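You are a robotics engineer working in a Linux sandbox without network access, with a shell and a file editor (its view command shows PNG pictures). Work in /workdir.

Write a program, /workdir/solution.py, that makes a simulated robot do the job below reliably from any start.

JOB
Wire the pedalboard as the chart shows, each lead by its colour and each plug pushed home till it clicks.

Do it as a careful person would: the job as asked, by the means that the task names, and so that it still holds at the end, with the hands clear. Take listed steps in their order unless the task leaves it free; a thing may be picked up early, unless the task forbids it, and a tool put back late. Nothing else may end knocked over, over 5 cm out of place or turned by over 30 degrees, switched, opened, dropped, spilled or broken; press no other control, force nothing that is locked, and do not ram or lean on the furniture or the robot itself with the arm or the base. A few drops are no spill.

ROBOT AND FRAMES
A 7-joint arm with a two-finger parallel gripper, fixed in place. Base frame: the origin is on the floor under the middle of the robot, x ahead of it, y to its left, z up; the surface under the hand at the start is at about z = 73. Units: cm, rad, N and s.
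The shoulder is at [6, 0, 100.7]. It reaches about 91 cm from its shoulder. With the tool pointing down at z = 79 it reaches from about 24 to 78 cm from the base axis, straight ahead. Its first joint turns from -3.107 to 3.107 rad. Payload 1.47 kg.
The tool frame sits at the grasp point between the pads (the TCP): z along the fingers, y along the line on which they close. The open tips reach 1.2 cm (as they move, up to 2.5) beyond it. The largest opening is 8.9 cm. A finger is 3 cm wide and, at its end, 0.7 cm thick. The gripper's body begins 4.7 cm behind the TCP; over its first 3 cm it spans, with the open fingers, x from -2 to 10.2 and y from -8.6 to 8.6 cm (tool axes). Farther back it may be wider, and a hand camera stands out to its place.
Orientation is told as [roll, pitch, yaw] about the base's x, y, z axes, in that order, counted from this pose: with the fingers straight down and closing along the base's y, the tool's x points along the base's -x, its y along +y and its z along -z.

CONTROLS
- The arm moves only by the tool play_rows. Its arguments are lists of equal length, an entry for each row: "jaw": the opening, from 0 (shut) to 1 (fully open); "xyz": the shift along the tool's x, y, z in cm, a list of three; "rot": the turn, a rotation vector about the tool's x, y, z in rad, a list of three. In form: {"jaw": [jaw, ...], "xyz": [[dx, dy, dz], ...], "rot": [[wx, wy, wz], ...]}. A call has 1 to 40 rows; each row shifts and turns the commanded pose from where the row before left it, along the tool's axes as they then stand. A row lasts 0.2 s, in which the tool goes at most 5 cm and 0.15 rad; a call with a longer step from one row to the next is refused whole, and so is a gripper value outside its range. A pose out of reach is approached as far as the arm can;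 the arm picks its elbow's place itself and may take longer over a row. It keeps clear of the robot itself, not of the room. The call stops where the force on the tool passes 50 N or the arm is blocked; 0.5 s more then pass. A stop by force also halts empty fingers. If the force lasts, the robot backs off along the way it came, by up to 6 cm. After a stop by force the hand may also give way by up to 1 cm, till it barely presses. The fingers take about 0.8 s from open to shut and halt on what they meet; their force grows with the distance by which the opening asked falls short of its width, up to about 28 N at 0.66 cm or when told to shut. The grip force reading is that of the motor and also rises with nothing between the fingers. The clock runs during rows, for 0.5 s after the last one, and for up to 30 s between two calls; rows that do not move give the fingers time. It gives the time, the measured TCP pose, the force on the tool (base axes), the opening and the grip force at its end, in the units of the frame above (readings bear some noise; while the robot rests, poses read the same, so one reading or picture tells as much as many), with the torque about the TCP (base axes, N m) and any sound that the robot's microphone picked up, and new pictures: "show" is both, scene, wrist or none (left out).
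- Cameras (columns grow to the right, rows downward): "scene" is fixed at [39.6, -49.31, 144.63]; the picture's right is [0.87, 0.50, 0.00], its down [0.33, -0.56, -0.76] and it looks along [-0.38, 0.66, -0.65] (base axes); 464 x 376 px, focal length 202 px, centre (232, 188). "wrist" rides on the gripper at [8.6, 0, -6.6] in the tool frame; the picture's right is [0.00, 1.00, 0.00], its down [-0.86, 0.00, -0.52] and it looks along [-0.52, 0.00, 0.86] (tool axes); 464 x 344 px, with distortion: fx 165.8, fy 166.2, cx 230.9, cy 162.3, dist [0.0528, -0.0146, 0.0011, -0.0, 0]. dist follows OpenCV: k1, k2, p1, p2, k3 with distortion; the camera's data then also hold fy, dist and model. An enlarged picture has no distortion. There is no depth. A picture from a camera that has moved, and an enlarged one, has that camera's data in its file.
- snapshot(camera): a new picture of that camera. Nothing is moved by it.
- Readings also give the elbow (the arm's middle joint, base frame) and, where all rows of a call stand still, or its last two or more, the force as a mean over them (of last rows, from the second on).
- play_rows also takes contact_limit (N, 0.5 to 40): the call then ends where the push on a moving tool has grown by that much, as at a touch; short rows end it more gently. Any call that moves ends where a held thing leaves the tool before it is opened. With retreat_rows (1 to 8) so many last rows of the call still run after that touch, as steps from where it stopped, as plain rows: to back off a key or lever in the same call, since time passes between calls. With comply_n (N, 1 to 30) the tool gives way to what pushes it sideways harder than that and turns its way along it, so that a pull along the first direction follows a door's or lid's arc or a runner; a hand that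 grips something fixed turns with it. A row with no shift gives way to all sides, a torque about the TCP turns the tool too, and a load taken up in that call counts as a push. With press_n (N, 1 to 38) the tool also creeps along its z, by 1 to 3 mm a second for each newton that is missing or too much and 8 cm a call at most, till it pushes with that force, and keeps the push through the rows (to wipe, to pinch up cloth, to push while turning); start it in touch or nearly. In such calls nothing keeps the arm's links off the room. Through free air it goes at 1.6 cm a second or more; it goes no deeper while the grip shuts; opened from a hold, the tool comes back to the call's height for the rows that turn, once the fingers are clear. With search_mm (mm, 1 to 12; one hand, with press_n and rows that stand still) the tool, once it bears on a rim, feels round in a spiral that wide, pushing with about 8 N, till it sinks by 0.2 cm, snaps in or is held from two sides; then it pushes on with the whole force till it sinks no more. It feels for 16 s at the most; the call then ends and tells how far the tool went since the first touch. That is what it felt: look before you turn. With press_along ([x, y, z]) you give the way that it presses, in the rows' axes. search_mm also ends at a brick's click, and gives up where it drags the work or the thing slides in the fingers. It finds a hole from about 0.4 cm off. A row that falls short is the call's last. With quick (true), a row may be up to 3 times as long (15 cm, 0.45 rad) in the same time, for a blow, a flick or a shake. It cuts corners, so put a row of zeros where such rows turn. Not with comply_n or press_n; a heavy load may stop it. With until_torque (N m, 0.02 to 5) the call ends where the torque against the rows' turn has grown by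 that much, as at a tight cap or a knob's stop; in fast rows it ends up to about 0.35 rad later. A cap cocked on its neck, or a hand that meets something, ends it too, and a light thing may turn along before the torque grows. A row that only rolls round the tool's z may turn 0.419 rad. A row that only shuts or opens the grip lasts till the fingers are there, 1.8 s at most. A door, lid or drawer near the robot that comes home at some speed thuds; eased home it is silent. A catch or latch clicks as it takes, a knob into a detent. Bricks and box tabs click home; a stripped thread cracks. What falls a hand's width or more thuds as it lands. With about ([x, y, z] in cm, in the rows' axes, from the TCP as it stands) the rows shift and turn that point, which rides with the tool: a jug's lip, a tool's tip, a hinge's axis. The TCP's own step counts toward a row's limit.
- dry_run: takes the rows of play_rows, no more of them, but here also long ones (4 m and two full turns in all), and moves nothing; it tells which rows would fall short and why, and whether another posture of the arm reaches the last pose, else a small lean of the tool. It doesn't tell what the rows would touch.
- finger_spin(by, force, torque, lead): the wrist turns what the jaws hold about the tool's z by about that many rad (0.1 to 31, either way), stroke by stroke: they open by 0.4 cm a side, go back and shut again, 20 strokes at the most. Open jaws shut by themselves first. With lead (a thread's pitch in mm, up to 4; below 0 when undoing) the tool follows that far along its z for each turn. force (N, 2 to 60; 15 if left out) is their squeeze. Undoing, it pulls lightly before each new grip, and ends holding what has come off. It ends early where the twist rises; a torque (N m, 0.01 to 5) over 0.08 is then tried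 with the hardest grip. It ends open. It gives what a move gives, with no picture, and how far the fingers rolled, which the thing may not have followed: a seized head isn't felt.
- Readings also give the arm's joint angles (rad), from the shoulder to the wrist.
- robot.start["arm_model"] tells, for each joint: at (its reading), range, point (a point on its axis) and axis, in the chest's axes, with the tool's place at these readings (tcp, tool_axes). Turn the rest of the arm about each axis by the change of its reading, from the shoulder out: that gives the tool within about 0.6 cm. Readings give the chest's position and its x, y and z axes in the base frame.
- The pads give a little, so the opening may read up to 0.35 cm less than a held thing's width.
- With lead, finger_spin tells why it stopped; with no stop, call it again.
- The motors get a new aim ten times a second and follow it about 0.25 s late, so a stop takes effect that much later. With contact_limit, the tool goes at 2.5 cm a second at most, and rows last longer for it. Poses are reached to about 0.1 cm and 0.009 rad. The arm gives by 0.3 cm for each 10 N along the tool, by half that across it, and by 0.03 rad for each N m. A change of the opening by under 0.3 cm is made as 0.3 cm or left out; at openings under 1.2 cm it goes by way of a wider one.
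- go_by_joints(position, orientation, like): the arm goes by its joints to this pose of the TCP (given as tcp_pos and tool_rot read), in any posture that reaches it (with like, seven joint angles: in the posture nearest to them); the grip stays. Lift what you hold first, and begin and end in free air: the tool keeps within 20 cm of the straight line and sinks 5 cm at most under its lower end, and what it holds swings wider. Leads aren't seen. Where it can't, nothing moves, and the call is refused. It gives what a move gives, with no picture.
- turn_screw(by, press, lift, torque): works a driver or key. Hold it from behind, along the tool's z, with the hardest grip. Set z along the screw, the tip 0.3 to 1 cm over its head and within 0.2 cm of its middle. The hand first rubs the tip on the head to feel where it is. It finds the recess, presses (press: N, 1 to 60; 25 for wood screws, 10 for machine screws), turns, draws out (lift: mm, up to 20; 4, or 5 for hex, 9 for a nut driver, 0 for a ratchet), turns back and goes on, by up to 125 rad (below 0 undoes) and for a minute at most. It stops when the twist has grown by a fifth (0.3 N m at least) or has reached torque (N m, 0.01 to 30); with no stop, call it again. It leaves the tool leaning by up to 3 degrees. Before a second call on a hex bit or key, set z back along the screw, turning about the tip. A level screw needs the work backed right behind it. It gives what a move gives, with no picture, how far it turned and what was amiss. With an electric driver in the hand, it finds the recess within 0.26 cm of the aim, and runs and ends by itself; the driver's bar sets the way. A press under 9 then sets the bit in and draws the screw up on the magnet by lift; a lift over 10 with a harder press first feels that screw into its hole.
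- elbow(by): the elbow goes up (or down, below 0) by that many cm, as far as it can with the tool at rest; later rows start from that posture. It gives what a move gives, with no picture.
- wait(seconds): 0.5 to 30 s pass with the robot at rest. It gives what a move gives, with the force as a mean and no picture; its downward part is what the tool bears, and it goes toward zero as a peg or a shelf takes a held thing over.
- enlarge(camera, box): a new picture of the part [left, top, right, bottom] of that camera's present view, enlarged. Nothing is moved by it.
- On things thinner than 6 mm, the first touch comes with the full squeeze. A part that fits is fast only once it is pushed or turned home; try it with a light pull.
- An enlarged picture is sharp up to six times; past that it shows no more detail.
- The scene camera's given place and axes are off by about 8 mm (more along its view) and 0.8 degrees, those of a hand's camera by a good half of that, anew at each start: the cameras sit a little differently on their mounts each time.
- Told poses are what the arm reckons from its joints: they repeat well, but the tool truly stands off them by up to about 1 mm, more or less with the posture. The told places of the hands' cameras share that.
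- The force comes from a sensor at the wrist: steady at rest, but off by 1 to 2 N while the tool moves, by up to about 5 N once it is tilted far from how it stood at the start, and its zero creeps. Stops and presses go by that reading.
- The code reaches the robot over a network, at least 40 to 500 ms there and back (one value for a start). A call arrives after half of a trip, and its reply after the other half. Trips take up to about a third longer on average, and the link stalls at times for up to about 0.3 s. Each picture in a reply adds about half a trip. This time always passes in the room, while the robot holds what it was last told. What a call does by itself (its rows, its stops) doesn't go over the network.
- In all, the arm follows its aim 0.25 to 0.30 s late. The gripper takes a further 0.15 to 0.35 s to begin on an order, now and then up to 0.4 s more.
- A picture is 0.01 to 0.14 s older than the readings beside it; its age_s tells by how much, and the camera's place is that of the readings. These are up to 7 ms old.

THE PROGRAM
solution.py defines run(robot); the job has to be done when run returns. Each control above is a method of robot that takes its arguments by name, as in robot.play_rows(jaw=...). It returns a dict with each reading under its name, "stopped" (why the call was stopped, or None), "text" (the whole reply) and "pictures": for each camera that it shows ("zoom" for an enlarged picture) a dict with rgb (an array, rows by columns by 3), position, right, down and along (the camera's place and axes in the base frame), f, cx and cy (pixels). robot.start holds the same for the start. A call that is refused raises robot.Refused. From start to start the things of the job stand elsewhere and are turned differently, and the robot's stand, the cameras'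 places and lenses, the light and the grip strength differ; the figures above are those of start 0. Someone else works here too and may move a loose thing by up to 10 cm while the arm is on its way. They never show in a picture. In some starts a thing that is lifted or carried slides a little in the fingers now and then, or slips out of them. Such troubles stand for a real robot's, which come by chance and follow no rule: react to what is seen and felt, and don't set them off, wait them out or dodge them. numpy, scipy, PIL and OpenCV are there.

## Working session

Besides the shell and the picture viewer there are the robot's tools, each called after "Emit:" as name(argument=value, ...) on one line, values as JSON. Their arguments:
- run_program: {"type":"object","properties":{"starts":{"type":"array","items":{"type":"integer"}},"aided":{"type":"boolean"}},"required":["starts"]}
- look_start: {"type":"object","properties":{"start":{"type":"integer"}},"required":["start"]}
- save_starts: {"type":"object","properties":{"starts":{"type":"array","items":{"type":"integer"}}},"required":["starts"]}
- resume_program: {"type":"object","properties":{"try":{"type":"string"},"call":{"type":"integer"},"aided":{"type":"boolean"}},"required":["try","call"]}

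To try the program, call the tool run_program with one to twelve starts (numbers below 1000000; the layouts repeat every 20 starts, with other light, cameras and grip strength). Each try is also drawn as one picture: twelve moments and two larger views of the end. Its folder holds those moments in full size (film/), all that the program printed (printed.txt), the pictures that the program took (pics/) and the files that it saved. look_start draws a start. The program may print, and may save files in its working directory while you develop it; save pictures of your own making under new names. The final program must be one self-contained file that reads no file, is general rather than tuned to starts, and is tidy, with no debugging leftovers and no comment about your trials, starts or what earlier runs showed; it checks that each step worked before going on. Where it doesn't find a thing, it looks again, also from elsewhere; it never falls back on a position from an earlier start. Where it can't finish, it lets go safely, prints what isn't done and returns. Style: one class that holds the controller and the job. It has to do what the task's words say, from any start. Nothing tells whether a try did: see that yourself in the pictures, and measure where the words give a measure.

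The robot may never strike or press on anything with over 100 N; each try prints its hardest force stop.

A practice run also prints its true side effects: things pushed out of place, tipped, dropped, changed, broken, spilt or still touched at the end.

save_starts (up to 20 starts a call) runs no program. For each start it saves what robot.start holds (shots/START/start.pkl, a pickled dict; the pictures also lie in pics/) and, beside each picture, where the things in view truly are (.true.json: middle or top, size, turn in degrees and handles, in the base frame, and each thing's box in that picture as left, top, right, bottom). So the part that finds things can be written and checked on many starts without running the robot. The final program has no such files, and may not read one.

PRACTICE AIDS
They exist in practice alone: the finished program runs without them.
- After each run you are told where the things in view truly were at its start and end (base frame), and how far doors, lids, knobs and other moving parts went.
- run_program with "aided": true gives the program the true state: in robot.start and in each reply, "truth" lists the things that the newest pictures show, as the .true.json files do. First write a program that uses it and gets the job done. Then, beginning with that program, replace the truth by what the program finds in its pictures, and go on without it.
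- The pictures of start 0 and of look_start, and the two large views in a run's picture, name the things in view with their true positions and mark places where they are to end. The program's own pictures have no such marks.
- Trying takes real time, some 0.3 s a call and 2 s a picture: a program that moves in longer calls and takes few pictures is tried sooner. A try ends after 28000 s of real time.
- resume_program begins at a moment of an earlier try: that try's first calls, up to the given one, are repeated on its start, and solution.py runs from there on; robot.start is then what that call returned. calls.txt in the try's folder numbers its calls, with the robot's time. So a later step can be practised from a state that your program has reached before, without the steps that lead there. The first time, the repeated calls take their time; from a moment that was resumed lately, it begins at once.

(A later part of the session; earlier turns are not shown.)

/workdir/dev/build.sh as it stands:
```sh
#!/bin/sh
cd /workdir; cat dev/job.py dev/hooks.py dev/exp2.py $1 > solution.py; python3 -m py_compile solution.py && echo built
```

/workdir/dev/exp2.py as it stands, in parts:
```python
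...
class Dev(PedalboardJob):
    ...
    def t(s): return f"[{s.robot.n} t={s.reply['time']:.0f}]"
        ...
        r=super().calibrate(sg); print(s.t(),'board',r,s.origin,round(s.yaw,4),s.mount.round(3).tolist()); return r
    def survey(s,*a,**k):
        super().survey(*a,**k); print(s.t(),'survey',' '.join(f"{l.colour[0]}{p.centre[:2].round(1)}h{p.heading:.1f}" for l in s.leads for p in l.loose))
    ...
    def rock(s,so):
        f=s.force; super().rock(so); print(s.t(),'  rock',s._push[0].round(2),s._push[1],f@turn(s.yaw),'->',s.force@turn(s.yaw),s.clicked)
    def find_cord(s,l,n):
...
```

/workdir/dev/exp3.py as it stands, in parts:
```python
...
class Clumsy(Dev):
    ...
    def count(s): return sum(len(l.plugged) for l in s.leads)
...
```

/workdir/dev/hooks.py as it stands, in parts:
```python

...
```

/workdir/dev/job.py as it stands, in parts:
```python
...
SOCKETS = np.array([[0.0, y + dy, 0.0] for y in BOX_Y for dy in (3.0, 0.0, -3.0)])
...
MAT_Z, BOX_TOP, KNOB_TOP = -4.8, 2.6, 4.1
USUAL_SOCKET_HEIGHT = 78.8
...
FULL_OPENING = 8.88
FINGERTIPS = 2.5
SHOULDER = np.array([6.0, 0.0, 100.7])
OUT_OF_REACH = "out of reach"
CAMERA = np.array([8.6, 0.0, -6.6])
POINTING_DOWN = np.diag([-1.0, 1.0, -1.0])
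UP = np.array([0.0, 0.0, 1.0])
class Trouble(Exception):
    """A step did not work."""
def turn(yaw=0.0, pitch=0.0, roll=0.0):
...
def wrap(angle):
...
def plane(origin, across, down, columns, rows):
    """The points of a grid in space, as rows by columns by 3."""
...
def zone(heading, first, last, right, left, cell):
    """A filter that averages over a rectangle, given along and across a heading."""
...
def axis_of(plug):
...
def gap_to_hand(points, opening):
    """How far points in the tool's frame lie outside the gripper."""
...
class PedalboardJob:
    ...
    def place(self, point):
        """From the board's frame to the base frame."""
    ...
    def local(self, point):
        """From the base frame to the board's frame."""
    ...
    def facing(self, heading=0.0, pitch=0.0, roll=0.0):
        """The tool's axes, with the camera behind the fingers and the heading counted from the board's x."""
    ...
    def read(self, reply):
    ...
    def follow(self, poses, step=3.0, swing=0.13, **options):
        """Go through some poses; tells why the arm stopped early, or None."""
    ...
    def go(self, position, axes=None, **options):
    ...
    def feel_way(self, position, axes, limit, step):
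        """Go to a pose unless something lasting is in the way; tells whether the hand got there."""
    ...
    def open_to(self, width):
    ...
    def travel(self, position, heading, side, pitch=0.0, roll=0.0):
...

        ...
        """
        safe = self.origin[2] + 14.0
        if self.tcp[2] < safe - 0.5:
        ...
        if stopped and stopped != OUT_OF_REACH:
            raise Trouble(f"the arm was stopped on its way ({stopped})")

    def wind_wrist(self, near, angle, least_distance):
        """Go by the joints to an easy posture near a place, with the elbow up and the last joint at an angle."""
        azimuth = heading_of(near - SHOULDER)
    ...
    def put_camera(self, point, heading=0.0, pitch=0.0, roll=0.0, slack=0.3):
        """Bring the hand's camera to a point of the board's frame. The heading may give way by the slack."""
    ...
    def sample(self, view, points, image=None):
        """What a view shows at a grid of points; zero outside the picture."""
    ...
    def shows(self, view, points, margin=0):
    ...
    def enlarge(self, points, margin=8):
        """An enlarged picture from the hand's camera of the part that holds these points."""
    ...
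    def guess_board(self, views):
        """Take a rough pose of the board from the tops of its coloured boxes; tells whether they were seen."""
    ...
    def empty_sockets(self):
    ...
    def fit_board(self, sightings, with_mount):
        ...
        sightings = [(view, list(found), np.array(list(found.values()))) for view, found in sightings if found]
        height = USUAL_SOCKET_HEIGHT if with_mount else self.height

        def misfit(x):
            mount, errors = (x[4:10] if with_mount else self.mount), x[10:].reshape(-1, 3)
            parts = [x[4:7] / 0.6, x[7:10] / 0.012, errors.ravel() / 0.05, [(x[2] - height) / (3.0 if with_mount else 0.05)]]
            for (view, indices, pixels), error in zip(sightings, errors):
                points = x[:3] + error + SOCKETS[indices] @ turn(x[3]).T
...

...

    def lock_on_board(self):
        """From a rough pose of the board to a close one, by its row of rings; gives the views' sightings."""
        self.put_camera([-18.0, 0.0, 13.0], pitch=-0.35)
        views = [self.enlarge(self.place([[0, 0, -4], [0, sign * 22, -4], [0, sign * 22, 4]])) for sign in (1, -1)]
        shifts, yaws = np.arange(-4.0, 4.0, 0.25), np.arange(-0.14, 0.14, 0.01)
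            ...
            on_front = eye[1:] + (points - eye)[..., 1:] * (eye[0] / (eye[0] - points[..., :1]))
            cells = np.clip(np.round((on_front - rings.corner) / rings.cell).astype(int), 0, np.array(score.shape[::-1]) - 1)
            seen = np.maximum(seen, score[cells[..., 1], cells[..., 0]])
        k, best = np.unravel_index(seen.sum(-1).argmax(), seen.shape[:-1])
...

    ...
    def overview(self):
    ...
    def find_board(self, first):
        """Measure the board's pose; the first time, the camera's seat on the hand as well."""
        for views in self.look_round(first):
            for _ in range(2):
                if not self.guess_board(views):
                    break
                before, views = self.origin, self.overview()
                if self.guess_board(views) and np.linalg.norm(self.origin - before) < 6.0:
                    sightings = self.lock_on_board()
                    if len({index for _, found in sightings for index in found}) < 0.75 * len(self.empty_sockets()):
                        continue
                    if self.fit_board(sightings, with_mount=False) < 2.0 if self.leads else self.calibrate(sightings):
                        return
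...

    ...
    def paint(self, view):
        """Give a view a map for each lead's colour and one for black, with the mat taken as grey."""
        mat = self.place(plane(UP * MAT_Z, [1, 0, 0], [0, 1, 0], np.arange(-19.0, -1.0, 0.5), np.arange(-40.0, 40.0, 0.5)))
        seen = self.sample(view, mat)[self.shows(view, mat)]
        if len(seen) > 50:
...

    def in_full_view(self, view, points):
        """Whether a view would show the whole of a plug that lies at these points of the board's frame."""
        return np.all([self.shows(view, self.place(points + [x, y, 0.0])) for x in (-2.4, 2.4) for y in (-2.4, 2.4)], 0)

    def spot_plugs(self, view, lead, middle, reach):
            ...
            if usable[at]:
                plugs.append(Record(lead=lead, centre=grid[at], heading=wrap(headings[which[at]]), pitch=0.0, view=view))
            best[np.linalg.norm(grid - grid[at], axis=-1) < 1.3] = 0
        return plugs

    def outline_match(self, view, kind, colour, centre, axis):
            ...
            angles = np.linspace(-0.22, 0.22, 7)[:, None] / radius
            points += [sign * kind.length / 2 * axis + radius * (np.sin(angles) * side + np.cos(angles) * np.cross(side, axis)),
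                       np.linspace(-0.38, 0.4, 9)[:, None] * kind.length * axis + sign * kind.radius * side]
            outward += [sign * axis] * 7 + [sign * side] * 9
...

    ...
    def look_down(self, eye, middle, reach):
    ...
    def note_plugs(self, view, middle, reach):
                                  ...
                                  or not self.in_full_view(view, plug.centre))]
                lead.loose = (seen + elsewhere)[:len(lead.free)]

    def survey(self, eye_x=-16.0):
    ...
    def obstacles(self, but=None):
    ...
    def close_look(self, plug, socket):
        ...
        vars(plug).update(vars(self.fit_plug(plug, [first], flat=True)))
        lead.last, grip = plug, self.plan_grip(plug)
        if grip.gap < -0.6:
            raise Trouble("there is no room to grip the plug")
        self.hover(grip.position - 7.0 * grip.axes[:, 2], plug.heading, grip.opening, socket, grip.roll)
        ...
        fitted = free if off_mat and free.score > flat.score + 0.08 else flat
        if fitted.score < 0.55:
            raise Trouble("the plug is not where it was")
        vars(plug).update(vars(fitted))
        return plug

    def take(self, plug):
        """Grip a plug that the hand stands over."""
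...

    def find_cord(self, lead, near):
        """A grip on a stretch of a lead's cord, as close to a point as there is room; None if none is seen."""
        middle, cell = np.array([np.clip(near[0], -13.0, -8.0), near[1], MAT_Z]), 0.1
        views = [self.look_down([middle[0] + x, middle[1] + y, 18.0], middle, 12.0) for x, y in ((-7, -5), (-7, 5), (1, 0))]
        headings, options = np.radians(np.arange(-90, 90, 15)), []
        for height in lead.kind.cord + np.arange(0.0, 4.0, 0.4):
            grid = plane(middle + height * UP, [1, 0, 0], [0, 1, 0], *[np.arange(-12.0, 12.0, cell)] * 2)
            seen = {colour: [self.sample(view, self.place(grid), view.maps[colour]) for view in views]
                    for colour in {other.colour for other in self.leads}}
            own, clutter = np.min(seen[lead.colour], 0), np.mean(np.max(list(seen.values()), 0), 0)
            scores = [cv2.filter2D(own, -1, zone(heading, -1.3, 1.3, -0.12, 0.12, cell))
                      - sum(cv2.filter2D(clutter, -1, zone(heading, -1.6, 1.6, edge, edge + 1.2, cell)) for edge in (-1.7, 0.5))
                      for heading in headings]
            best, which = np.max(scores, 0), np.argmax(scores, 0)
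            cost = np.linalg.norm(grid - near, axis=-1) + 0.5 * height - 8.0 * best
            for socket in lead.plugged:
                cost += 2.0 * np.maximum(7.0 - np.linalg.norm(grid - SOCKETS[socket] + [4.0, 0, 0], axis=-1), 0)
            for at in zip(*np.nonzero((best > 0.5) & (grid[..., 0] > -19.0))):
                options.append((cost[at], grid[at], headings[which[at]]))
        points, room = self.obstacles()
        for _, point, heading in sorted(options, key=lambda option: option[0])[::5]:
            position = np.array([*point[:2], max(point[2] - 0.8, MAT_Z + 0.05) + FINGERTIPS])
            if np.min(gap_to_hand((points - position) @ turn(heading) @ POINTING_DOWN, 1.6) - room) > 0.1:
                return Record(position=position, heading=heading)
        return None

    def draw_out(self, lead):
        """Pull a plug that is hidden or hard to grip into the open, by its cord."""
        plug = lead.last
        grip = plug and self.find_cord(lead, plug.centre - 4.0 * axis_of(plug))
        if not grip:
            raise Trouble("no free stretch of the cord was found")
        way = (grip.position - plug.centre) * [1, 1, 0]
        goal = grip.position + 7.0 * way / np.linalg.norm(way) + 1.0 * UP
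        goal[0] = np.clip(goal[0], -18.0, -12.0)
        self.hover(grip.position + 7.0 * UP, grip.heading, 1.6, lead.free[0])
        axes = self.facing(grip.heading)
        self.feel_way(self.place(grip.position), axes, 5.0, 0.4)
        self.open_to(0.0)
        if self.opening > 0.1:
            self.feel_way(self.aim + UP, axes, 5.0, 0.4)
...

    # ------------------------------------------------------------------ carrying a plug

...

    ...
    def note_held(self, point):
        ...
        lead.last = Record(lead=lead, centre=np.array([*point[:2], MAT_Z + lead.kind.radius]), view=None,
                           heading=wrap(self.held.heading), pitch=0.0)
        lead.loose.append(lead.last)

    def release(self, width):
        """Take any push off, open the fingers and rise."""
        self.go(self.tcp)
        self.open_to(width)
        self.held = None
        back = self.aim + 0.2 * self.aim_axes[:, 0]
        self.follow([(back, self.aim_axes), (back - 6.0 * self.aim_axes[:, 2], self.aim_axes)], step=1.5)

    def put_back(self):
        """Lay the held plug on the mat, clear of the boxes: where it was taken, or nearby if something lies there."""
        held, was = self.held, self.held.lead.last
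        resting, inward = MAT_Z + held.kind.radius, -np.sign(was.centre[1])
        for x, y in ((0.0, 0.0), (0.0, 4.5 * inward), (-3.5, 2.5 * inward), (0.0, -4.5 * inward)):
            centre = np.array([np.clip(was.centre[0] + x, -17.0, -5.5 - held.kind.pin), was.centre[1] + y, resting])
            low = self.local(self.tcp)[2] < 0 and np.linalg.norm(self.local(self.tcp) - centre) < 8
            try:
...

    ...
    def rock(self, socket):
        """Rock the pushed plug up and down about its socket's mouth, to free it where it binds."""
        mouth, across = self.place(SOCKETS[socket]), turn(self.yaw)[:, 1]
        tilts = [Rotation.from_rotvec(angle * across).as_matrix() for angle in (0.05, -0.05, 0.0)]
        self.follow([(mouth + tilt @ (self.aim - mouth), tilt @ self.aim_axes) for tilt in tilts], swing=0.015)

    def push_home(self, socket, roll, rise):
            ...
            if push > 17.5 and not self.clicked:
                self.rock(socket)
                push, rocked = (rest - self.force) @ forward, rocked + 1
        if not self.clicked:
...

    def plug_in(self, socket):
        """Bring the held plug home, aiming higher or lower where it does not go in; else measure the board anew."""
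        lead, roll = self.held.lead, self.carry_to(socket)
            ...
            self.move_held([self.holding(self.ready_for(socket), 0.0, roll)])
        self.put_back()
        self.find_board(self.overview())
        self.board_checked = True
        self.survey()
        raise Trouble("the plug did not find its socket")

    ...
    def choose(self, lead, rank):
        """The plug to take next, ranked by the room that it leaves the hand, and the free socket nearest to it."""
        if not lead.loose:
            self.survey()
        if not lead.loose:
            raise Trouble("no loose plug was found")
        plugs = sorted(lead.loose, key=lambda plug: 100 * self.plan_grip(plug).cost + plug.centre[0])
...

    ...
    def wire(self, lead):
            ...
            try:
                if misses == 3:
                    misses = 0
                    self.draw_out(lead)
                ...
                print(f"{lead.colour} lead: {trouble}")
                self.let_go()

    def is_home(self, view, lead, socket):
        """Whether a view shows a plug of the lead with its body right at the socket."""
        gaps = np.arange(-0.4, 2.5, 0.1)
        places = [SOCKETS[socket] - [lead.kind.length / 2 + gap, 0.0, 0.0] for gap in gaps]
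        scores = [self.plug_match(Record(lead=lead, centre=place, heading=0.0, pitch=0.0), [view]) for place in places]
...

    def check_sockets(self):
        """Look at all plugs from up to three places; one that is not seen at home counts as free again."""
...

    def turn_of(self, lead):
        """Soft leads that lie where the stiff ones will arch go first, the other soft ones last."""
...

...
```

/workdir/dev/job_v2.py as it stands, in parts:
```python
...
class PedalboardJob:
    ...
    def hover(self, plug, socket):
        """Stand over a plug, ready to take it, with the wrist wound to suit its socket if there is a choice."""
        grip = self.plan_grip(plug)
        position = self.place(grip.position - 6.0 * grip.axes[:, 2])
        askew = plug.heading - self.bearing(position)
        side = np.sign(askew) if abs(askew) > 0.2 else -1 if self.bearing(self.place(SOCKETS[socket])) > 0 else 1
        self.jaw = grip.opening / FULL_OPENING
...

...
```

View /workdir/dev/a.png

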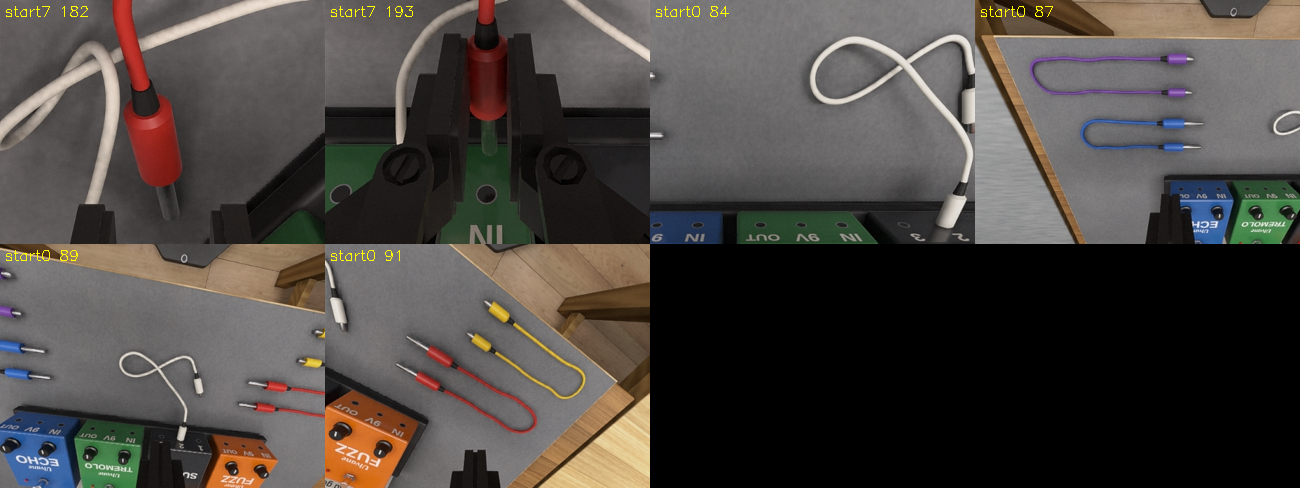

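```bash
cd /workdir/dev; cp job.py job_v4.py; python3 - <<'EOF'
s=open('job.py').read()
def rep(a,b):
    global s
    assert s.count(a)==1,(s.count(a),a)
    s=s.replace(a,b)

rep('''FINGERTIPS = 2.5
''','''FINGERTIPS = 2.5
TRAVEL_HEIGHT = 14.0
''')
rep("safe = self.origin[2] + 14.0","safe = self.origin[2] + TRAVEL_HEIGHT")
rep('''            raise Trouble(f"the arm was stopped on its way ({stopped})")
''','''            raise Trouble(f"the arm was stopped on its way ({stopped})")
        # Rows are relative, so small errors add up unless they are taken out.
        self.aim = self.tcp + np.clip(self.aim - self.tcp, -0.08, 0.08)
''')
# board
rep('''            parts = [x[4:7] / 0.6, x[7:10] / 0.012, errors.ravel() / 0.05, [(x[2] - height) / (3.0 if with_mount else 0.05)]]
''','''            parts = [x[4:7] / 0.6, x[7:10] / 0.012, errors.ravel() / 0.05, [(x[2] - height) / leeway]]
''')
rep('''        height = USUAL_SOCKET_HEIGHT if with_mount else self.height
''','''        height, leeway = (USUAL_SOCKET_HEIGHT, 3.0) if with_mount else (self.height, 0.05)
''')
rep('''    def lock_on_board(self):
        """From a rough pose of the board to a close one, by its row of rings; gives the views' sightings."""
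        self.put_camera([-18.0, 0.0, 13.0], pitch=-0.35)
''','''    def lock_on_board(self, eye):
        """From a rough pose of the board to a close one, by its row of rings; gives the views' sightings."""
        self.put_camera(eye, pitch=-0.35)
''')
rep('''            cells = np.clip(np.round((on_front - rings.corner) / rings.cell).astype(int), 0, np.array(score.shape[::-1]) - 1)
''','''            cells = np.round((on_front - rings.corner) / rings.cell).astype(int)
            cells = np.clip(cells, 0, np.array(score.shape[::-1]) - 1)
''')
rep('''            for _ in range(2):
                if not self.guess_board(views):
                    break
                before, views = self.origin, self.overview()
                if self.guess_board(views) and np.linalg.norm(self.origin - before) < 6.0:
                    sightings = self.lock_on_board()
                    if len({index for _, found in sightings for index in found}) < 0.75 * len(self.empty_sockets()):
                        continue
''','''            for eye in ([-18.0, 0.0, 13.0], [-16.0, 2.5, 15.0]):
                if not self.guess_board(views):
                    break
                before, views = self.origin, self.overview()
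                if self.guess_board(views) and np.linalg.norm(self.origin - before) < 6.0:
                    sightings = self.lock_on_board(eye)
                    seen = list({index for _, found in sightings for index in found})
                    if len(seen) < 0.6 * len(self.empty_sockets()) or np.ptp(SOCKETS[seen, 1]) < 20.0:
                        continue
''')
rep('''        mat = self.place(plane(UP * MAT_Z, [1, 0, 0], [0, 1, 0], np.arange(-19.0, -1.0, 0.5), np.arange(-40.0, 40.0, 0.5)))
''','''        mat = self.place(plane(UP * MAT_Z, [1, 0, 0], [0, 1, 0], np.arange(-19, -1, 0.5), np.arange(-40, 40, 0.5)))
''')
rep('''        """Whether a view would show the whole of a plug that lies at these points of the board's frame."""
        return np.all([self.shows(view, self.place(points + [x, y, 0.0])) for x in (-2.4, 2.4) for y in (-2.4, 2.4)], 0)
''','''        """Whether a view would show the whole of a plug at these points of the board's frame, clear of the fingers."""
        x, y, z = np.moveaxis((self.place(points) - view.position) @ view.tool, -1, 0)
        corners = [self.shows(view, self.place(points + [dx, dy, 0.0])) for dx in (-2.4, 2.4) for dy in (-2.4, 2.4)]
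        return np.all(corners, 0) & ((x > -0.7 * z) | (np.abs(y) > 0.45 * z))
''')
rep('''                plugs.append(Record(lead=lead, centre=grid[at], heading=wrap(headings[which[at]]), pitch=0.0, view=view))
''','''                plugs.append(Record(lead=lead, centre=grid[at], heading=wrap(headings[which[at]]), pitch=0.0,
                                    view=view, likeness=best[at]))
''')
rep('''            points += [sign * kind.length / 2 * axis + radius * (np.sin(angles) * side + np.cos(angles) * np.cross(side, axis)),
''','''            arc = radius * (np.sin(angles) * side + np.cos(angles) * np.cross(side, axis))
            points += [sign * kind.length / 2 * axis + arc,
''')
rep('''                lead.loose = (seen + elsewhere)[:len(lead.free)]
''','''                lead.loose = sorted(seen + elsewhere, key=lambda plug: -plug.likeness)[:len(lead.free)]
''')
rep('''        lead.last, grip = plug, self.plan_grip(plug)
        if grip.gap < -0.6:
            raise''','''        grip = self.plan_grip(plug)
        if grip.gap < -0.6:
            lead.last = plug
            raise''')
rep('''        if fitted.score < 0.55:
            raise Trouble("the plug is not where it was")
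        vars(plug).update(vars(fitted))
        return plug
''','''        if fitted.score < 0.55:
            raise Trouble("the plug is not clearly seen")
        vars(plug).update(vars(fitted))
        lead.last = plug
        return plug
''')
a=s.index('    def find_cord('); b=s.index('    # ------------------------------------------------------------------ carrying')
s=s[:a]+'''    def find_cord(self, lead, near):
        """A grip on a stretch of a lead's cord with no other cord over it, close to a point; None if none is seen."""
        middle, cell = np.array([np.clip(near[0], -13.0, -8.0), near[1], MAT_Z]), 0.1
        views = [self.look_down([middle[0] + x, middle[1] + y, 18.0], middle, 12.0)
                 for x, y in ((-7, -5), (-7, 5), (1, 0))]
        grids = [plane(middle + height * UP, [1, 0, 0], [0, 1, 0], *[np.arange(-12.0, 12.0, cell)] * 2)
                 for height in lead.kind.cord + np.arange(0.0, 7.0, 0.4)]
        cords = {other.colour: [np.min([self.sample(view, self.place(grid), view.maps[other.colour])
                                        for view in views], 0) for grid in grids] for other in self.leads}
        own = cords.pop(lead.colour)
        others, own_plan = np.max([np.zeros_like(own), *cords.values()], (0, 1)), np.max(own, 0)
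        headings, options = np.radians(np.arange(-90, 90, 15)), []
        clutter = [3.0 * cv2.filter2D(others, -1, zone(heading, -2.0, 2.0, -1.5, 1.5, cell))
                   + cv2.filter2D(own_plan, -1, zone(heading, -1.6, 1.6, 0.7, 1.7, cell))
                   + cv2.filter2D(own_plan, -1, zone(heading, -1.6, 1.6, -1.7, -0.7, cell)) for heading in headings]
        for grid, level in zip(grids[:10], own):
            scores = np.array([cv2.filter2D(level, -1, zone(heading, -1.3, 1.3, -0.12, 0.12, cell))
                               for heading in headings]) - clutter
            best, which = scores.max(0), scores.argmax(0)
            cost = np.linalg.norm(grid - near, axis=-1) + 0.5 * grid[..., 2] - 8.0 * best
            for socket in lead.plugged:
                cost += 2.0 * np.maximum(7.0 - np.linalg.norm(grid - SOCKETS[socket] + [4.0, 0, 0], axis=-1), 0)
            for at in zip(*np.nonzero((best > 0.5) & (grid[..., 0] > -19.0))):
                options.append((cost[at], grid[at], headings[which[at]]))
        points, room = self.obstacles()
        for _, point, heading in sorted(options, key=lambda option: option[0])[::5]:
            position = np.array([*point[:2], max(point[2] - 0.8, MAT_Z + 0.05) + FINGERTIPS])
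            if np.min(gap_to_hand((points - position) @ turn(heading) @ POINTING_DOWN, 1.6) - room) > 0.1:
                return Record(position=position, heading=heading)
        return None

    def draw_out(self, lead):
        """Pull a plug that is hidden or hard to grip into the open, by its cord."""
        plug = max(lead.loose, key=lambda other: other.likeness, default=lead.last)
        grip = plug and self.find_cord(lead, plug.centre - 4.0 * axis_of(plug))
        if not grip:
            raise Trouble("no free stretch of the cord was found")
        way = (grip.position - plug.centre) * [1, 1, 0]
        goal = grip.position + 5.0 * way / np.linalg.norm(way) + 1.5 * UP
        goal[0] = np.clip(goal[0], min(grip.position[0] - 2.0, -15.0), -11.0)
        self.hover(grip.position + 7.0 * UP, grip.heading, 1.6, lead.free[0])
        axes = self.facing(grip.heading)
        self.feel_way(self.place(grip.position), axes, 5.0, 0.4)
        self.open_to(0.0)
        if self.opening > 0.1:
            self.feel_way(self.aim + UP, axes, 4.0, 0.4)
            if not self.feel_way(self.place(goal), axes, 4.0, 0.4):
                self.feel_way(self.place(grip.position + UP), axes, 8.0, 0.4)
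        self.release(2.0)
        self.survey()

'''+s[b:]
rep('''                           heading=wrap(self.held.heading), pitch=0.0)
        lead.loose.append(lead.last)
''','''                           heading=wrap(self.held.heading), pitch=0.0, likeness=0.0)
        lead.loose.append(lead.last)
''')
a=s.index('    def release('); b=s.index('    def put_back(')
s=s[:a]+'''    def release(self, width):
        """Take any push off, open the fingers and rise, giving way to a cord that has caught on one of them."""
        self.go(self.tcp)
        self.open_to(width)
        self.held, axes, rest = None, self.aim_axes, self.force
        back = self.aim + 0.2 * axes[:, 0]
        self.follow([(back, axes), (back - 3.0 * axes[:, 2], axes)], step=0.5, contact_limit=6.0)
        for _ in range(6):
            risen = self.feel_way([*self.aim[:2], self.origin[2] + TRAVEL_HEIGHT], axes, 4.0, 0.5)
            pull = (self.force - rest) * [1, 1, 0]
            if risen or np.linalg.norm(pull) < 1.5:
                return
            self.feel_way(self.aim + 1.5 * pull / np.linalg.norm(pull), axes, 8.0, 0.5)

'''+s[b:]
rep('''        """Rock the pushed plug up and down about its socket's mouth, to free it where it binds."""''',
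'''        """Rock the pushed plug up and down about its socket's mouth to free it; tells whether there was room to."""''')
rep('''        self.follow([(mouth + tilt @ (self.aim - mouth), tilt @ self.aim_axes) for tilt in tilts], swing=0.015)
''','''        poses = [(mouth + tilt @ (self.aim - mouth), tilt @ self.aim_axes) for tilt in tilts]
        return self.local(self.tcp)[0] < -1.65 and not self.follow(poses, swing=0.015, contact_limit=24.0)
''')
rep('''                self.rock(socket)
                push,''','''                if not self.rock(socket):
                    break
                push,''')
rep('''        """Bring the held plug home, aiming higher or lower where it does not go in; else measure the board anew."""''',
'''        """Bring the held plug home, aiming higher or lower where it does not go in."""''')
rep('''        self.put_back()
        self.find_board(self.overview())
        self.board_checked = True
        self.survey()
        raise Trouble("the plug did not find its socket")''','''        raise Trouble("the plug did not find its socket")''')
rep('''        if not lead.loose:
            self.survey()
        if not lead.loose:
            raise''','''        for eye_x in (-10.0, -21.0):
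            if not lead.loose:
                self.survey(eye_x)
        if not lead.loose:
            raise''')
rep('''                if misses == 3:
''','''                if misses > len(lead.free):
''')
rep('''                self.let_go()

    def is_home''','''                self.let_go()
                self.find_board(self.overview())
                self.board_checked = True
                self.survey()

    def is_home''')
a=s.index('    def check_sockets('); b=s.index('    def turn_of(')
s=s[:a]+'''    def not_seen_home(self, doubtful):
        """Look at some plugs, given as (lead, socket), from up to three places; gives those not seen at home."""
        for eye_x, eye_y in ((-9.0, 9.0), (-5.0, 13.0), (-14.0, 5.5)):
            for side in (1, -1):
                if any(side * SOCKETS[socket, 1] > 0 for _, socket in doubtful):
                    self.put_camera([eye_x, side * eye_y, 17.0], slack=0.6)
                    view = self.paint(self.enlarge(self.place([[x, side * y, 0] for x in (-8, 1) for y in (0, 20)])))
                    doubtful = [(lead, socket) for lead, socket in doubtful
                                if side * SOCKETS[socket, 1] < 0 or not self.is_home(view, lead, socket)]
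        return doubtful

    def check_sockets(self):
        """A plug that is not seen at home, even with the board measured anew, counts as free again."""
        self._seat = []
        doubtful = self.not_seen_home([(lead, socket) for lead in self.leads for socket in lead.plugged])
        if doubtful:
            self.find_board(self.overview())
        for lead, socket in self.not_seen_home(doubtful):
            lead.plugged.remove(socket)
            lead.free.append(socket)

'''+s[b:]
open('job.py','w').write(s)
e=open('exp2.py').read()
e=e.replace("f=s.force; super().rock(so); print(s.t(),'  rock',s._push[0].round(2),s._push[1],f@turn(s.yaw),'->',s.force@turn(s.yaw),s.clicked)","f=s.force; r=super().rock(so); print(s.t(),'  rock',r,s._push[0].round(2),s._push[1],f@turn(s.yaw),'->',s.force@turn(s.yaw),s.clicked); return r")
e=e.replace("    def survey(s,*a,**k):","""    def find_board(s,v):
        o,y,n=s.origin,s.yaw,s.robot.n; super().find_board(v)
        if s.leads: print(s.t(),'refound',(s.origin-o)@turn(y),round(s.yaw-y,4),'calls',s.robot.n-n)
    def survey(s,*a,**k):""")
open('exp2.py','w').write(e)
EOF
awk 'length>120' job.py; cat t11.py
```

```text
from lg import *
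np.set_printoptions(precision=1,suppress=True,linewidth=200)
import time
for r in sys.argv[1:]:
    j,L=load(r); P=[e for e in pics(L) if 'survey' in e['stack']][:3]
    j.leads=[J.Record(colour=c,kind=J.JACK if c in('red','blue') else J.POWER,free=[0,1],plugged=[],loose=[]) for c in ('red','blue','white','yellow','purple')]
    t=time.time()
    for e in P:
        v=j.paint(setup(j,e)); y=j.local(j.camera(v)[0])[1]/.85; y=24*round(y/24)
        j.note_plugs(v,np.array([-8,y,J.MAT_Z]),17.)
    print(r,round(time.time()-t,1),' '.join(f"{l.colour[0]}{p.centre[:2].round(1)}h{p.heading:.1f}" for l in j.leads for p in l.loose))
```

```bash
cd /workdir/dev; grep -h ' rock ' ../runs/01[0-5]*/dev.txt | cut -c1-150 | head -30; cat > t24.py <<'EOF'
from lg import *
np.set_printoptions(precision=1,suppress=True,linewidth=200)
for r in sys.argv[1:]:
    j,L=load(r); P=[e for e in pics(L) if 'survey' in e['stack']]
    for k in range(0,min(len(P),15),3):
        j.leads=[J.Record(colour=c,kind=J.JACK if c in('red','blue') else J.POWER,free=[0,1,2],plugged=[],loose=[]) for c in ('red','blue','white','yellow','purple')]
        for e in P[k:k+3]:
            v=j.paint(setup(j,e)); y=j.local(j.camera(v)[0])[1]/.85; y=24*round(y/24)
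            j.note_plugs(v,np.array([-8,y,J.MAT_Z]),17.)
        print(r[4:],P[k]['n'],' '.join(f"{l.colour[0]}{p.centre[0]:.0f},{p.centre[1]:.0f}:{p.likeness:.2f}" for l in j.leads for p in l.loose))
EOF
python3 t24.py 015_start0 013_start100 013_start103 013_start107 013_start110
cat > t25.py <<'EOF'
from lg import *
np.set_printoptions(precision=1,suppress=True,linewidth=200)
import re,time
ims=[];lab=[]
for r in sys.argv[1:]:
    j,L=load(r); P=[e for e in pics(L) if 'find_cord' in e['stack']]
    T=[(l) for l in open(f'/workdir/runs/{r}/dev.txt')]
    idx=[i for i,l in enumerate(T) if 'cord near' in l]
    for k,i in enumerate(idx[:5]):
        near=np.array(re.search(r'near \[(.*?)\]',T[i]).group(1).split(),float); col=[l for l in T[:i] if ' lead: ' in l][-1].split()[0]
        j.leads=[J.Record(colour=c,kind=J.JACK if c in('red','blue') else J.POWER,free=[0],plugged=[],loose=[]) for c in ('red','blue','white','yellow','purple')]
        it=iter(P[3*k:3*k+3]); vs=[]
        def ld(*a): vs.append(j.paint(setup(j,next(it)))); return vs[-1]
        j.look_down=ld; t=time.time()
        g=j.find_cord([l for l in j.leads if l.colour==col][0],near)
        print(r,col,near,g and g.position,T[i].split('namespace')[-1][:45],round(time.time()-t,1))
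        im=bgr(vs[2].rgb).copy()
        if g:
            for dy in (-1,1):
                p=j.project(vs[2],j.place(g.position-[0,0,2.0]+np.array([[-1.5,dy,0],[1.5,dy,0]])@J.turn(g.heading).T)).astype(int); cv2.line(im,tuple(p[0]),tuple(p[1]),(0,255,0),2)
        ims.append(im); lab.append(col)
mont(ims,'/workdir/dev/a.png',4,0.7,lab)
EOF
python3 t25.py 015_start0 015_start1 015_start7
```

```text
[292 t=482]   rock -0.09 [-0.97 -0.05  0.11] [-18.73  -3.21  10.3 ] -> [-15.41  -2.29   7.9 ] False
[294 t=486]   rock 0.11 [-0.93 -0.01  0.01] [-20.29  -3.64   9.3 ] -> [-16.82  -2.85   6.7 ] False
[296 t=491]   rock 0.31 [-0.84 -0.01 -0.12] [-21.28  -3.92   8.  ] -> [-10.32  -1.71   3.4 ] False
[270 t=526]   rock 0.43 [-0.29  0.01  0.1 ] [-18.99  -4.35   9.7 ] -> [-10.13  -2.24   4.2 ] True
[557 t=1183]   rock 0.09 [-0.78 -0.09 -0.19] [-17.7   -3.09   3.  ] -> [-12.3   -3.59   1.8 ] False
[2590 t=5455]   rock -0.76 [-1.75 -0.09 -0.04] [-19.7   -7.49   6.4 ] -> [-1.1 -3.2 -6.4] False
[2593 t=5461]   rock -0.05 [-0.97 -0.07 -0.21] [-17.5   -6.29   2.3 ] -> [-10.5   -3.99  -2.9 ] False
[2678 t=5624]   rock -0.35 [-1.2  -0.12 -0.17] [-18.5   -1.69   2.1 ] -> [-6.6 -2.3 -4. ] False
[3069 t=6417]   rock -0.02 [-0.94 -0.07  0.09] [-17.5  -2.4   7.8] -> [-10.2  -2.1   6.4] False
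[150 t=278]   rock -0.28 [-1.03  0.03 -0.03] [-18.17   0.45   5.1 ] -> [-11.74   0.96   1.4 ] False
[326 t=534]   rock -0.35 [-1.2   0.05 -0.09] [-17.32  -2.08   4.8 ] -> [-14.85  -0.31   3.4 ] False
[328 t=539]   rock -0.15 [-1.17  0.08 -0.19] [-18.74  -2.08   4.8 ] -> [-15.06  -1.37   1.2 ] False
[330 t=543]   rock 0.05 [-1.11  0.12 -0.37] [-18.8   -2.72   2.1 ] -> [-17.11  -1.02   1.6 ] False
[332 t=548]   rock 0.25 [-1.03  0.12 -0.47] [-21.21  -1.17   2.4 ] -> [-18.1   -0.74  -0.2 ] False
[334 t=552]   rock 0.45 [-0.98  0.15 -0.53] [-22.91  -2.44   2.2 ] -> [-20.93  -1.45   1.1 ] False
[279 t=530]   rock -1.6 [-2.51  0.03  0.01] [-18.1    0.82   7.3 ] -> [-14.07   0.76   4.5 ] False
[281 t=535]   rock -1.4 [-2.4   0.04 -0.07] [-18.88   1.6    6.9 ] -> [-16.19   0.76   5.  ] False
[283 t=540]   rock -1.2 [-2.3   0.04 -0.09] [-20.37   0.82   7.4 ] -> [-18.1    0.82   6.6 ] False
[294 t=556]   rock -1.26 [-2.19  0.04 -0.1 ] [-18.25   1.53   4.8 ] -> [-5.66  1.55  1.  ] False
[153 t=347]   rock 1.08 [ 0.19  0.17 -0.22] [-18.5    2.03   6.2 ] -> [-16.3    2.13   3.8 ] False
[155 t=352]   rock 1.28 [ 0.31  0.15 -0.23] [-19.9    1.93   5.6 ] -> [-18.     2.03   4.9 ] False
[157 t=357]   rock 1.48 [ 0.37  0.14 -0.25] [-23.3    1.64   8.7 ] -> [-22.1    1.54   7.2 ] False
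[344 t=781]   rock -0.65 [-1.43  0.03 -0.05] [-17.8    0.06   5.5 ] -> [-8.6  -0.97  2.2 ] False
[149 t=327]   rock -0.05 [-0.76  0.06 -0.05] [-19.09  -4.82   5.5 ] -> [-7.  -0.5 -0.1] False
[200 t=434]   rock -1.55 [-2.26  0.1  -0.01] [-19.02  -2.2    5.5 ] -> [-16.19  -1.49   4.  ] False
[202 t=439]   rock -1.35 [-2.17  0.09  0.04] [-19.87  -1.35   5.7 ] -> [-0.35  0.07  0.  ] False
[208 t=448]   rock 0.95 [0.41 0.06 0.46] [-21.78  -3.54   9.1 ] -> [-8.41 -2.2   2.5 ] False
[303 t=654]   rock 0.44 [-0.3   0.01 -0.41] [-18.24  -2.11  -0.2 ] -> [-7.28 -1.06 -4.8 ] False
[783 t=1667]   rock -0.79 [-1.49  0.02  0.  ] [-18.46   0.65   7.9 ] -> [-10.82   0.22   5.5 ] False
[240 t=506]   rock -0.26 [-1.09  0.03  0.  ] [-19.2   -1.61   6.8 ] -> [-6.2  1.3  0.5] False
start0 33 r-9,19:1.43 r-5,19:1.41 b-9,-20:1.41 b-5,-20:1.40 w-13,7:1.40 w-17,7:1.38 y-13,23:1.43 y-17,23:1.43 p-13,-20:1.41 p-17,-20:1.39
start0 87 r-9,19:1.42 r-5,19:1.41 b-9,-20:1.42 b-5,-20:1.39 w-8,7:1.33 y-14,23:1.42 y-17,23:1.42 p-17,-20:1.39 p-13,-20:1.39
start0 97 r-9,19:1.41 r-5,19:1.39 b-9,-20:1.42 b-6,-20:1.39 w-8,7:1.35 y-14,23:1.41 y-17,23:1.40 p-14,-20:1.41 p-17,-20:1.39
start0 130 r-9,19:1.44 r-5,19:1.42 b-9,-20:1.40 b-6,-20:1.39 w-13,4:1.39 w-19,3:1.08 y-13,23:1.43 y-17,23:1.43 p-14,-20:1.42 p-17,-20:1.41
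start0 139 r-9,19:1.43 r-5,19:1.40 b-5,-20:1.40 b-9,-20:1.39 w-13,4:1.37 w-19,3:1.12 y-13,23:1.43 y-17,23:1.42 p-13,-20:1.41 p-17,-20:1.40
start100 30 r-9,19:1.43 r-5,19:1.41 b-9,-20:1.37 b-5,-20:1.35 w-17,7:1.38 w-13,7:1.38 y-13,23:1.42 y-17,23:1.40 p-13,-20:1.41 p-17,-20:1.39
start103 31 r-5,19:1.41 r-9,19:1.38 b-9,-20:1.40 b-5,-20:1.40 w-13,7:1.39 w-17,7:1.37 y-13,23:1.39 y-17,23:1.39 p-13,-20:1.41 p-17,-20:1.41
start107 30 r-5,19:1.41 r-9,19:1.38 b-5,-20:1.40 b-9,-20:1.39 w-17,7:1.38 w-13,7:1.37 y-13,23:1.41 y-17,23:1.41 p-13,-20:1.41 p-17,-20:1.40
start110 31 r-5,19:1.40 r-9,19:1.38 b-9,-20:1.41 b-5,-20:1.40 w-13,7:1.39 w-17,7:1.38 y-13,23:1.43 y-17,23:1.42 p-13,-20:1.43 p-17,-20:1.42
015_start0 white [-8.3 -5.2 -4.2] [-8.  -2.4 -2.1] (position=array([-8.03, -2.37, -2.12]), headi 1.5
015_start0 white [-13.8  -0.8  -4.2] [-17.    1.3  -2.2] (position=array([-17.  ,   1.28,  -2.25]), he 1.1
015_start0 red [-7.6 10.2 -4.1] [-7.4 10.2 -2.2] (position=array([-8.4 ,  9.79, -2.25]), headi 1.2
015_start0 purple [-14.6 -19.2  -4.2] [-15.2 -18.6  -2.2] (position=array([-15.2 , -18.56,  -2.25]), he 1.2
015_start0 yellow [-7.3 13.2 -4.2] [-11.4  12.6  -2.1] (position=array([-8.3 , 12.94, -2.25]), headi 1.2
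015_start1 yellow [-13.9  15.5  -4.2] [-13.9  14.    0.3] (position=array([-13.8 ,  14.01,   0.28]), he 1.2
015_start1 yellow [-7.8  4.9 -4.2] [-7.8  5.3 -1.7] (position=array([-7.8 ,  5.3 , -1.72]), headi 1.2
015_start1 purple [-1.   1.4 -4.2] [-6.1  1.8  0.7] (position=array([-6.1 ,  1.76,  0.68]), headi 1.2
015_start1 purple [-0.8  1.2 -4.2] [-6.   1.8  0.7] (position=array([-6.1 ,  1.8 ,  0.68]), headi 1.2
015_start1 blue [ -2.2 -14.7  -4.1] [ -5.9 -13.4  -0. ] (position=array([ -9.6 , -13.28,   0.78]), he 1.2
015_start7 blue [ -6.7 -12.2  -0.6] [ -6.6 -12.2   0.8] (position=array([-10.9 , -12.77,   0.38]), he 1.1
015_start7 blue [ -7.  -11.6  -0.8] [ -7.  -11.6   0.8] (position=array([-11.4 , -13.18,  -0.02]), he 1.1
015_start7 blue [ -7.  -11.6  -1. ] [ -6.8 -11.5   0.4] (position=array([-11.3 , -13.05,  -0.02]), he 1.2
015_start7 blue [ -6.8 -11.2  -0.5] [ -6.7 -11.3   0.4] (position=array([-11.4 , -13.21,  -0.02]), he 1.4
015_start7 blue [ -6.9 -11.   -0.9] [ -6.7 -10.9   0.4] (position=array([-11.6 , -13.43,  -0.42]), he 1.3
```

View /workdir/dev/a.png

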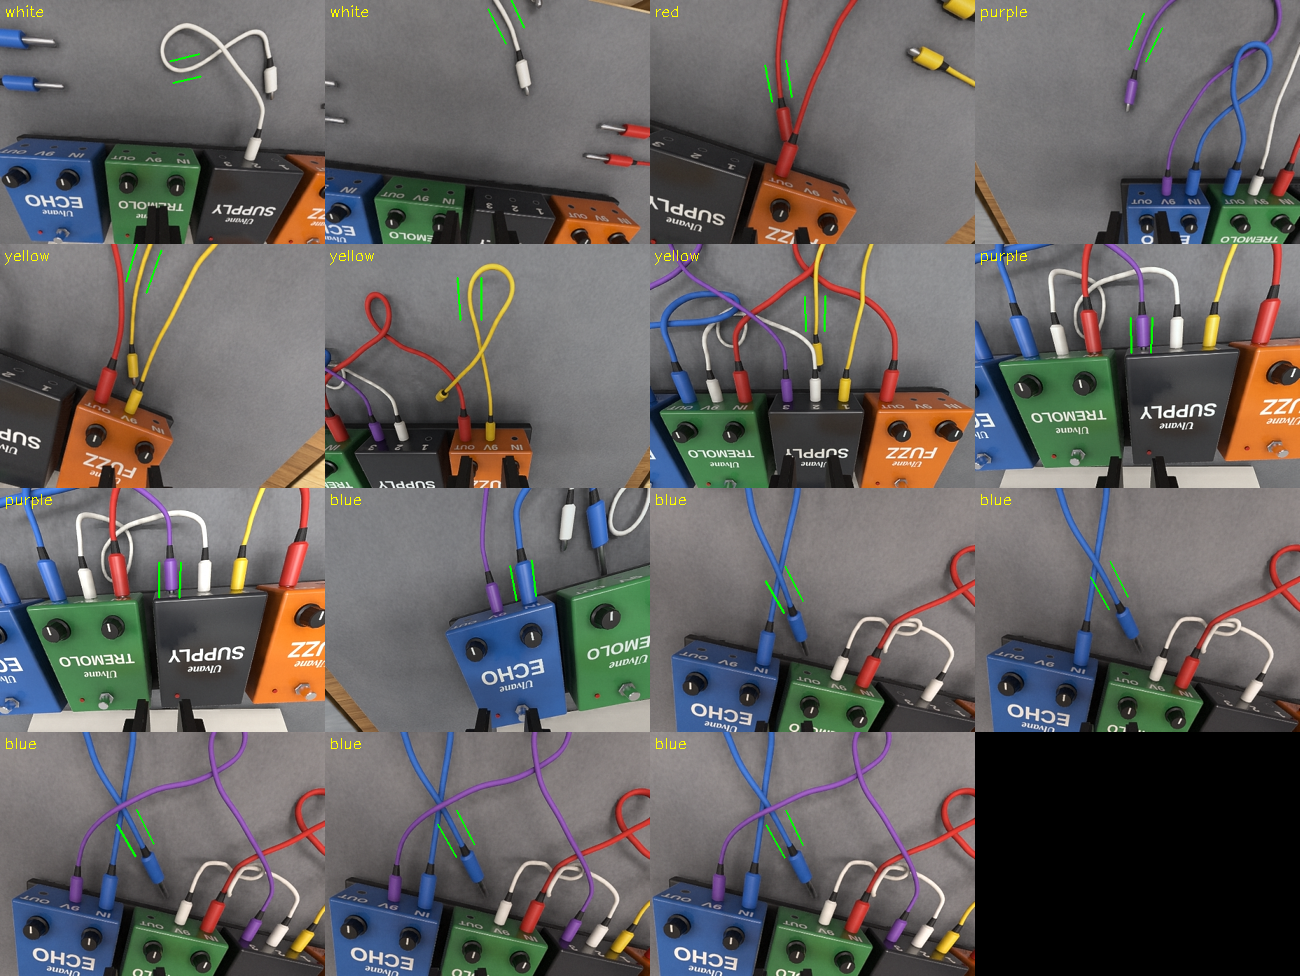

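```bash
cd /workdir; grep -A0 -nE 'blue' runs/015_start7/dev.txt | cut -c1-170 | head -24; grep -E '^\[(3[0-9][0-9]|4[0-9][0-9]).*take' runs/015_start7/dev.txt | cut -c1-150 | head; ./dev/build.sh dev/exp3.py
```

```text
60:[316 t=681] fit blue [ -9.44 -20.05] h1.57 s0.92 | dz0.07 p-0.03 s0.94 err [-0.12 -0.08 -0.03] 0
--
62:[323 t=695]   DROP blue 0 [ -9.37 -18.11   5.05] 1.05
63:blue lead: the plug slipped out of the fingers
64:[333 t=715] fit blue [ -9.34 -17.85] h0.95 s0.89 | dz0.19 p0.04 s0.93 err [-0.09 -0.07 -0.03] -2
--
70:[364 t=777] fit blue [ -5.96 -19.12] h-0.48 s0.86 | dz0.16 p-0.01 s0.88 err [-0.09 -0.07 -0.03] 0
--
72:[374 t=801]   DROP blue 1 [-6.64 -8.17  4.28] 0.0
73:blue lead: the plug slipped out of the fingers
74:[388 t=830] fit blue [-2.57 -9.73] h0.69 s0.39 | dz2.02 p0.49 s0.91 err [-0.2  -0.12  0.28] -30
--
76:blue lead: there is no room to grip the plug
77:[394 t=842] fit blue [-2.89 -9.57] h0.55 s0.32 | dz1.96 p0.49 s0.89 err [-0.16 -0.08  0.21] -30
--
79:blue lead: there is no room to grip the plug
80:[400 t=853] fit blue [-2.82 -9.64] h0.48 s0.33 | dz1.75 p0.47 s0.90 err [-0.06 -0.05  0.02] -30
--
82:blue lead: there is no room to grip the plug
--
84:[426 t=912] fit blue [-3.61 -8.42] h0.67 s0.32 | dz1.51 p0.55 s0.72 err [ 0.06  0.02 -0.09] -26
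--
86:blue lead: there is no room to grip the plug
87:[432 t=925] fit blue [-3.72 -8.65] h0.64 s0.42 | dz1.63 p0.55 s0.72 err [-0.    0.    0.02] -26
[319 t=688]   take roll 0.0 gap 1.21 open 1.36 [ 0.01 -0.    0.01] j7 1.443 q [ 0.7  0.6 -0. ]
[336 t=723]   take roll 0.0 gap 0.61 open 1.36 [0.03 0.05 0.26] j7 2.005 q [ 0.9  0.6 -0.2]
[367 t=784]   take roll 0.0 gap 1.09 open 1.36 [0.03 0.02 0.02] j7 -2.642 q [0.6 0.7 0.2]
[388 t=830]   take roll -0.22 gap -0.77 open 1.99 [-0.44  1.35  5.25] j7 2.669 q [ 1.2  0.6 -0.3]
[394 t=842]   take roll -0.22 gap -0.82 open 1.99 [-0.64  1.61  5.35] j7 2.779 q [ 1.2  0.6 -0.3]
[400 t=853]   take roll -0.22 gap -0.92 open 1.99 [-0.76  1.65  5.47] j7 2.768 q [ 1.2  0.6 -0.3]
[426 t=912]   take roll -0.22 gap -1.29 open 1.99 [-1.3   1.2   5.95] j7 2.663 q [ 1.2  0.5 -0.2]
[432 t=925]   take roll -0.22 gap -1.16 open 1.99 [-1.35  1.05  5.61] j7 2.632 q [ 1.2  0.5 -0.2]
[438 t=937]   take roll -0.22 gap -0.68 open 1.99 [-1.05  1.34  5.6 ] j7 2.615 q [ 1.2  0.5 -0.2]
[464 t=996]   take roll -0.22 gap -1.26 open 1.99 [-1.27  1.07  5.9 ] j7 2.648 q [ 1.2  0.5 -0.3]
built
```

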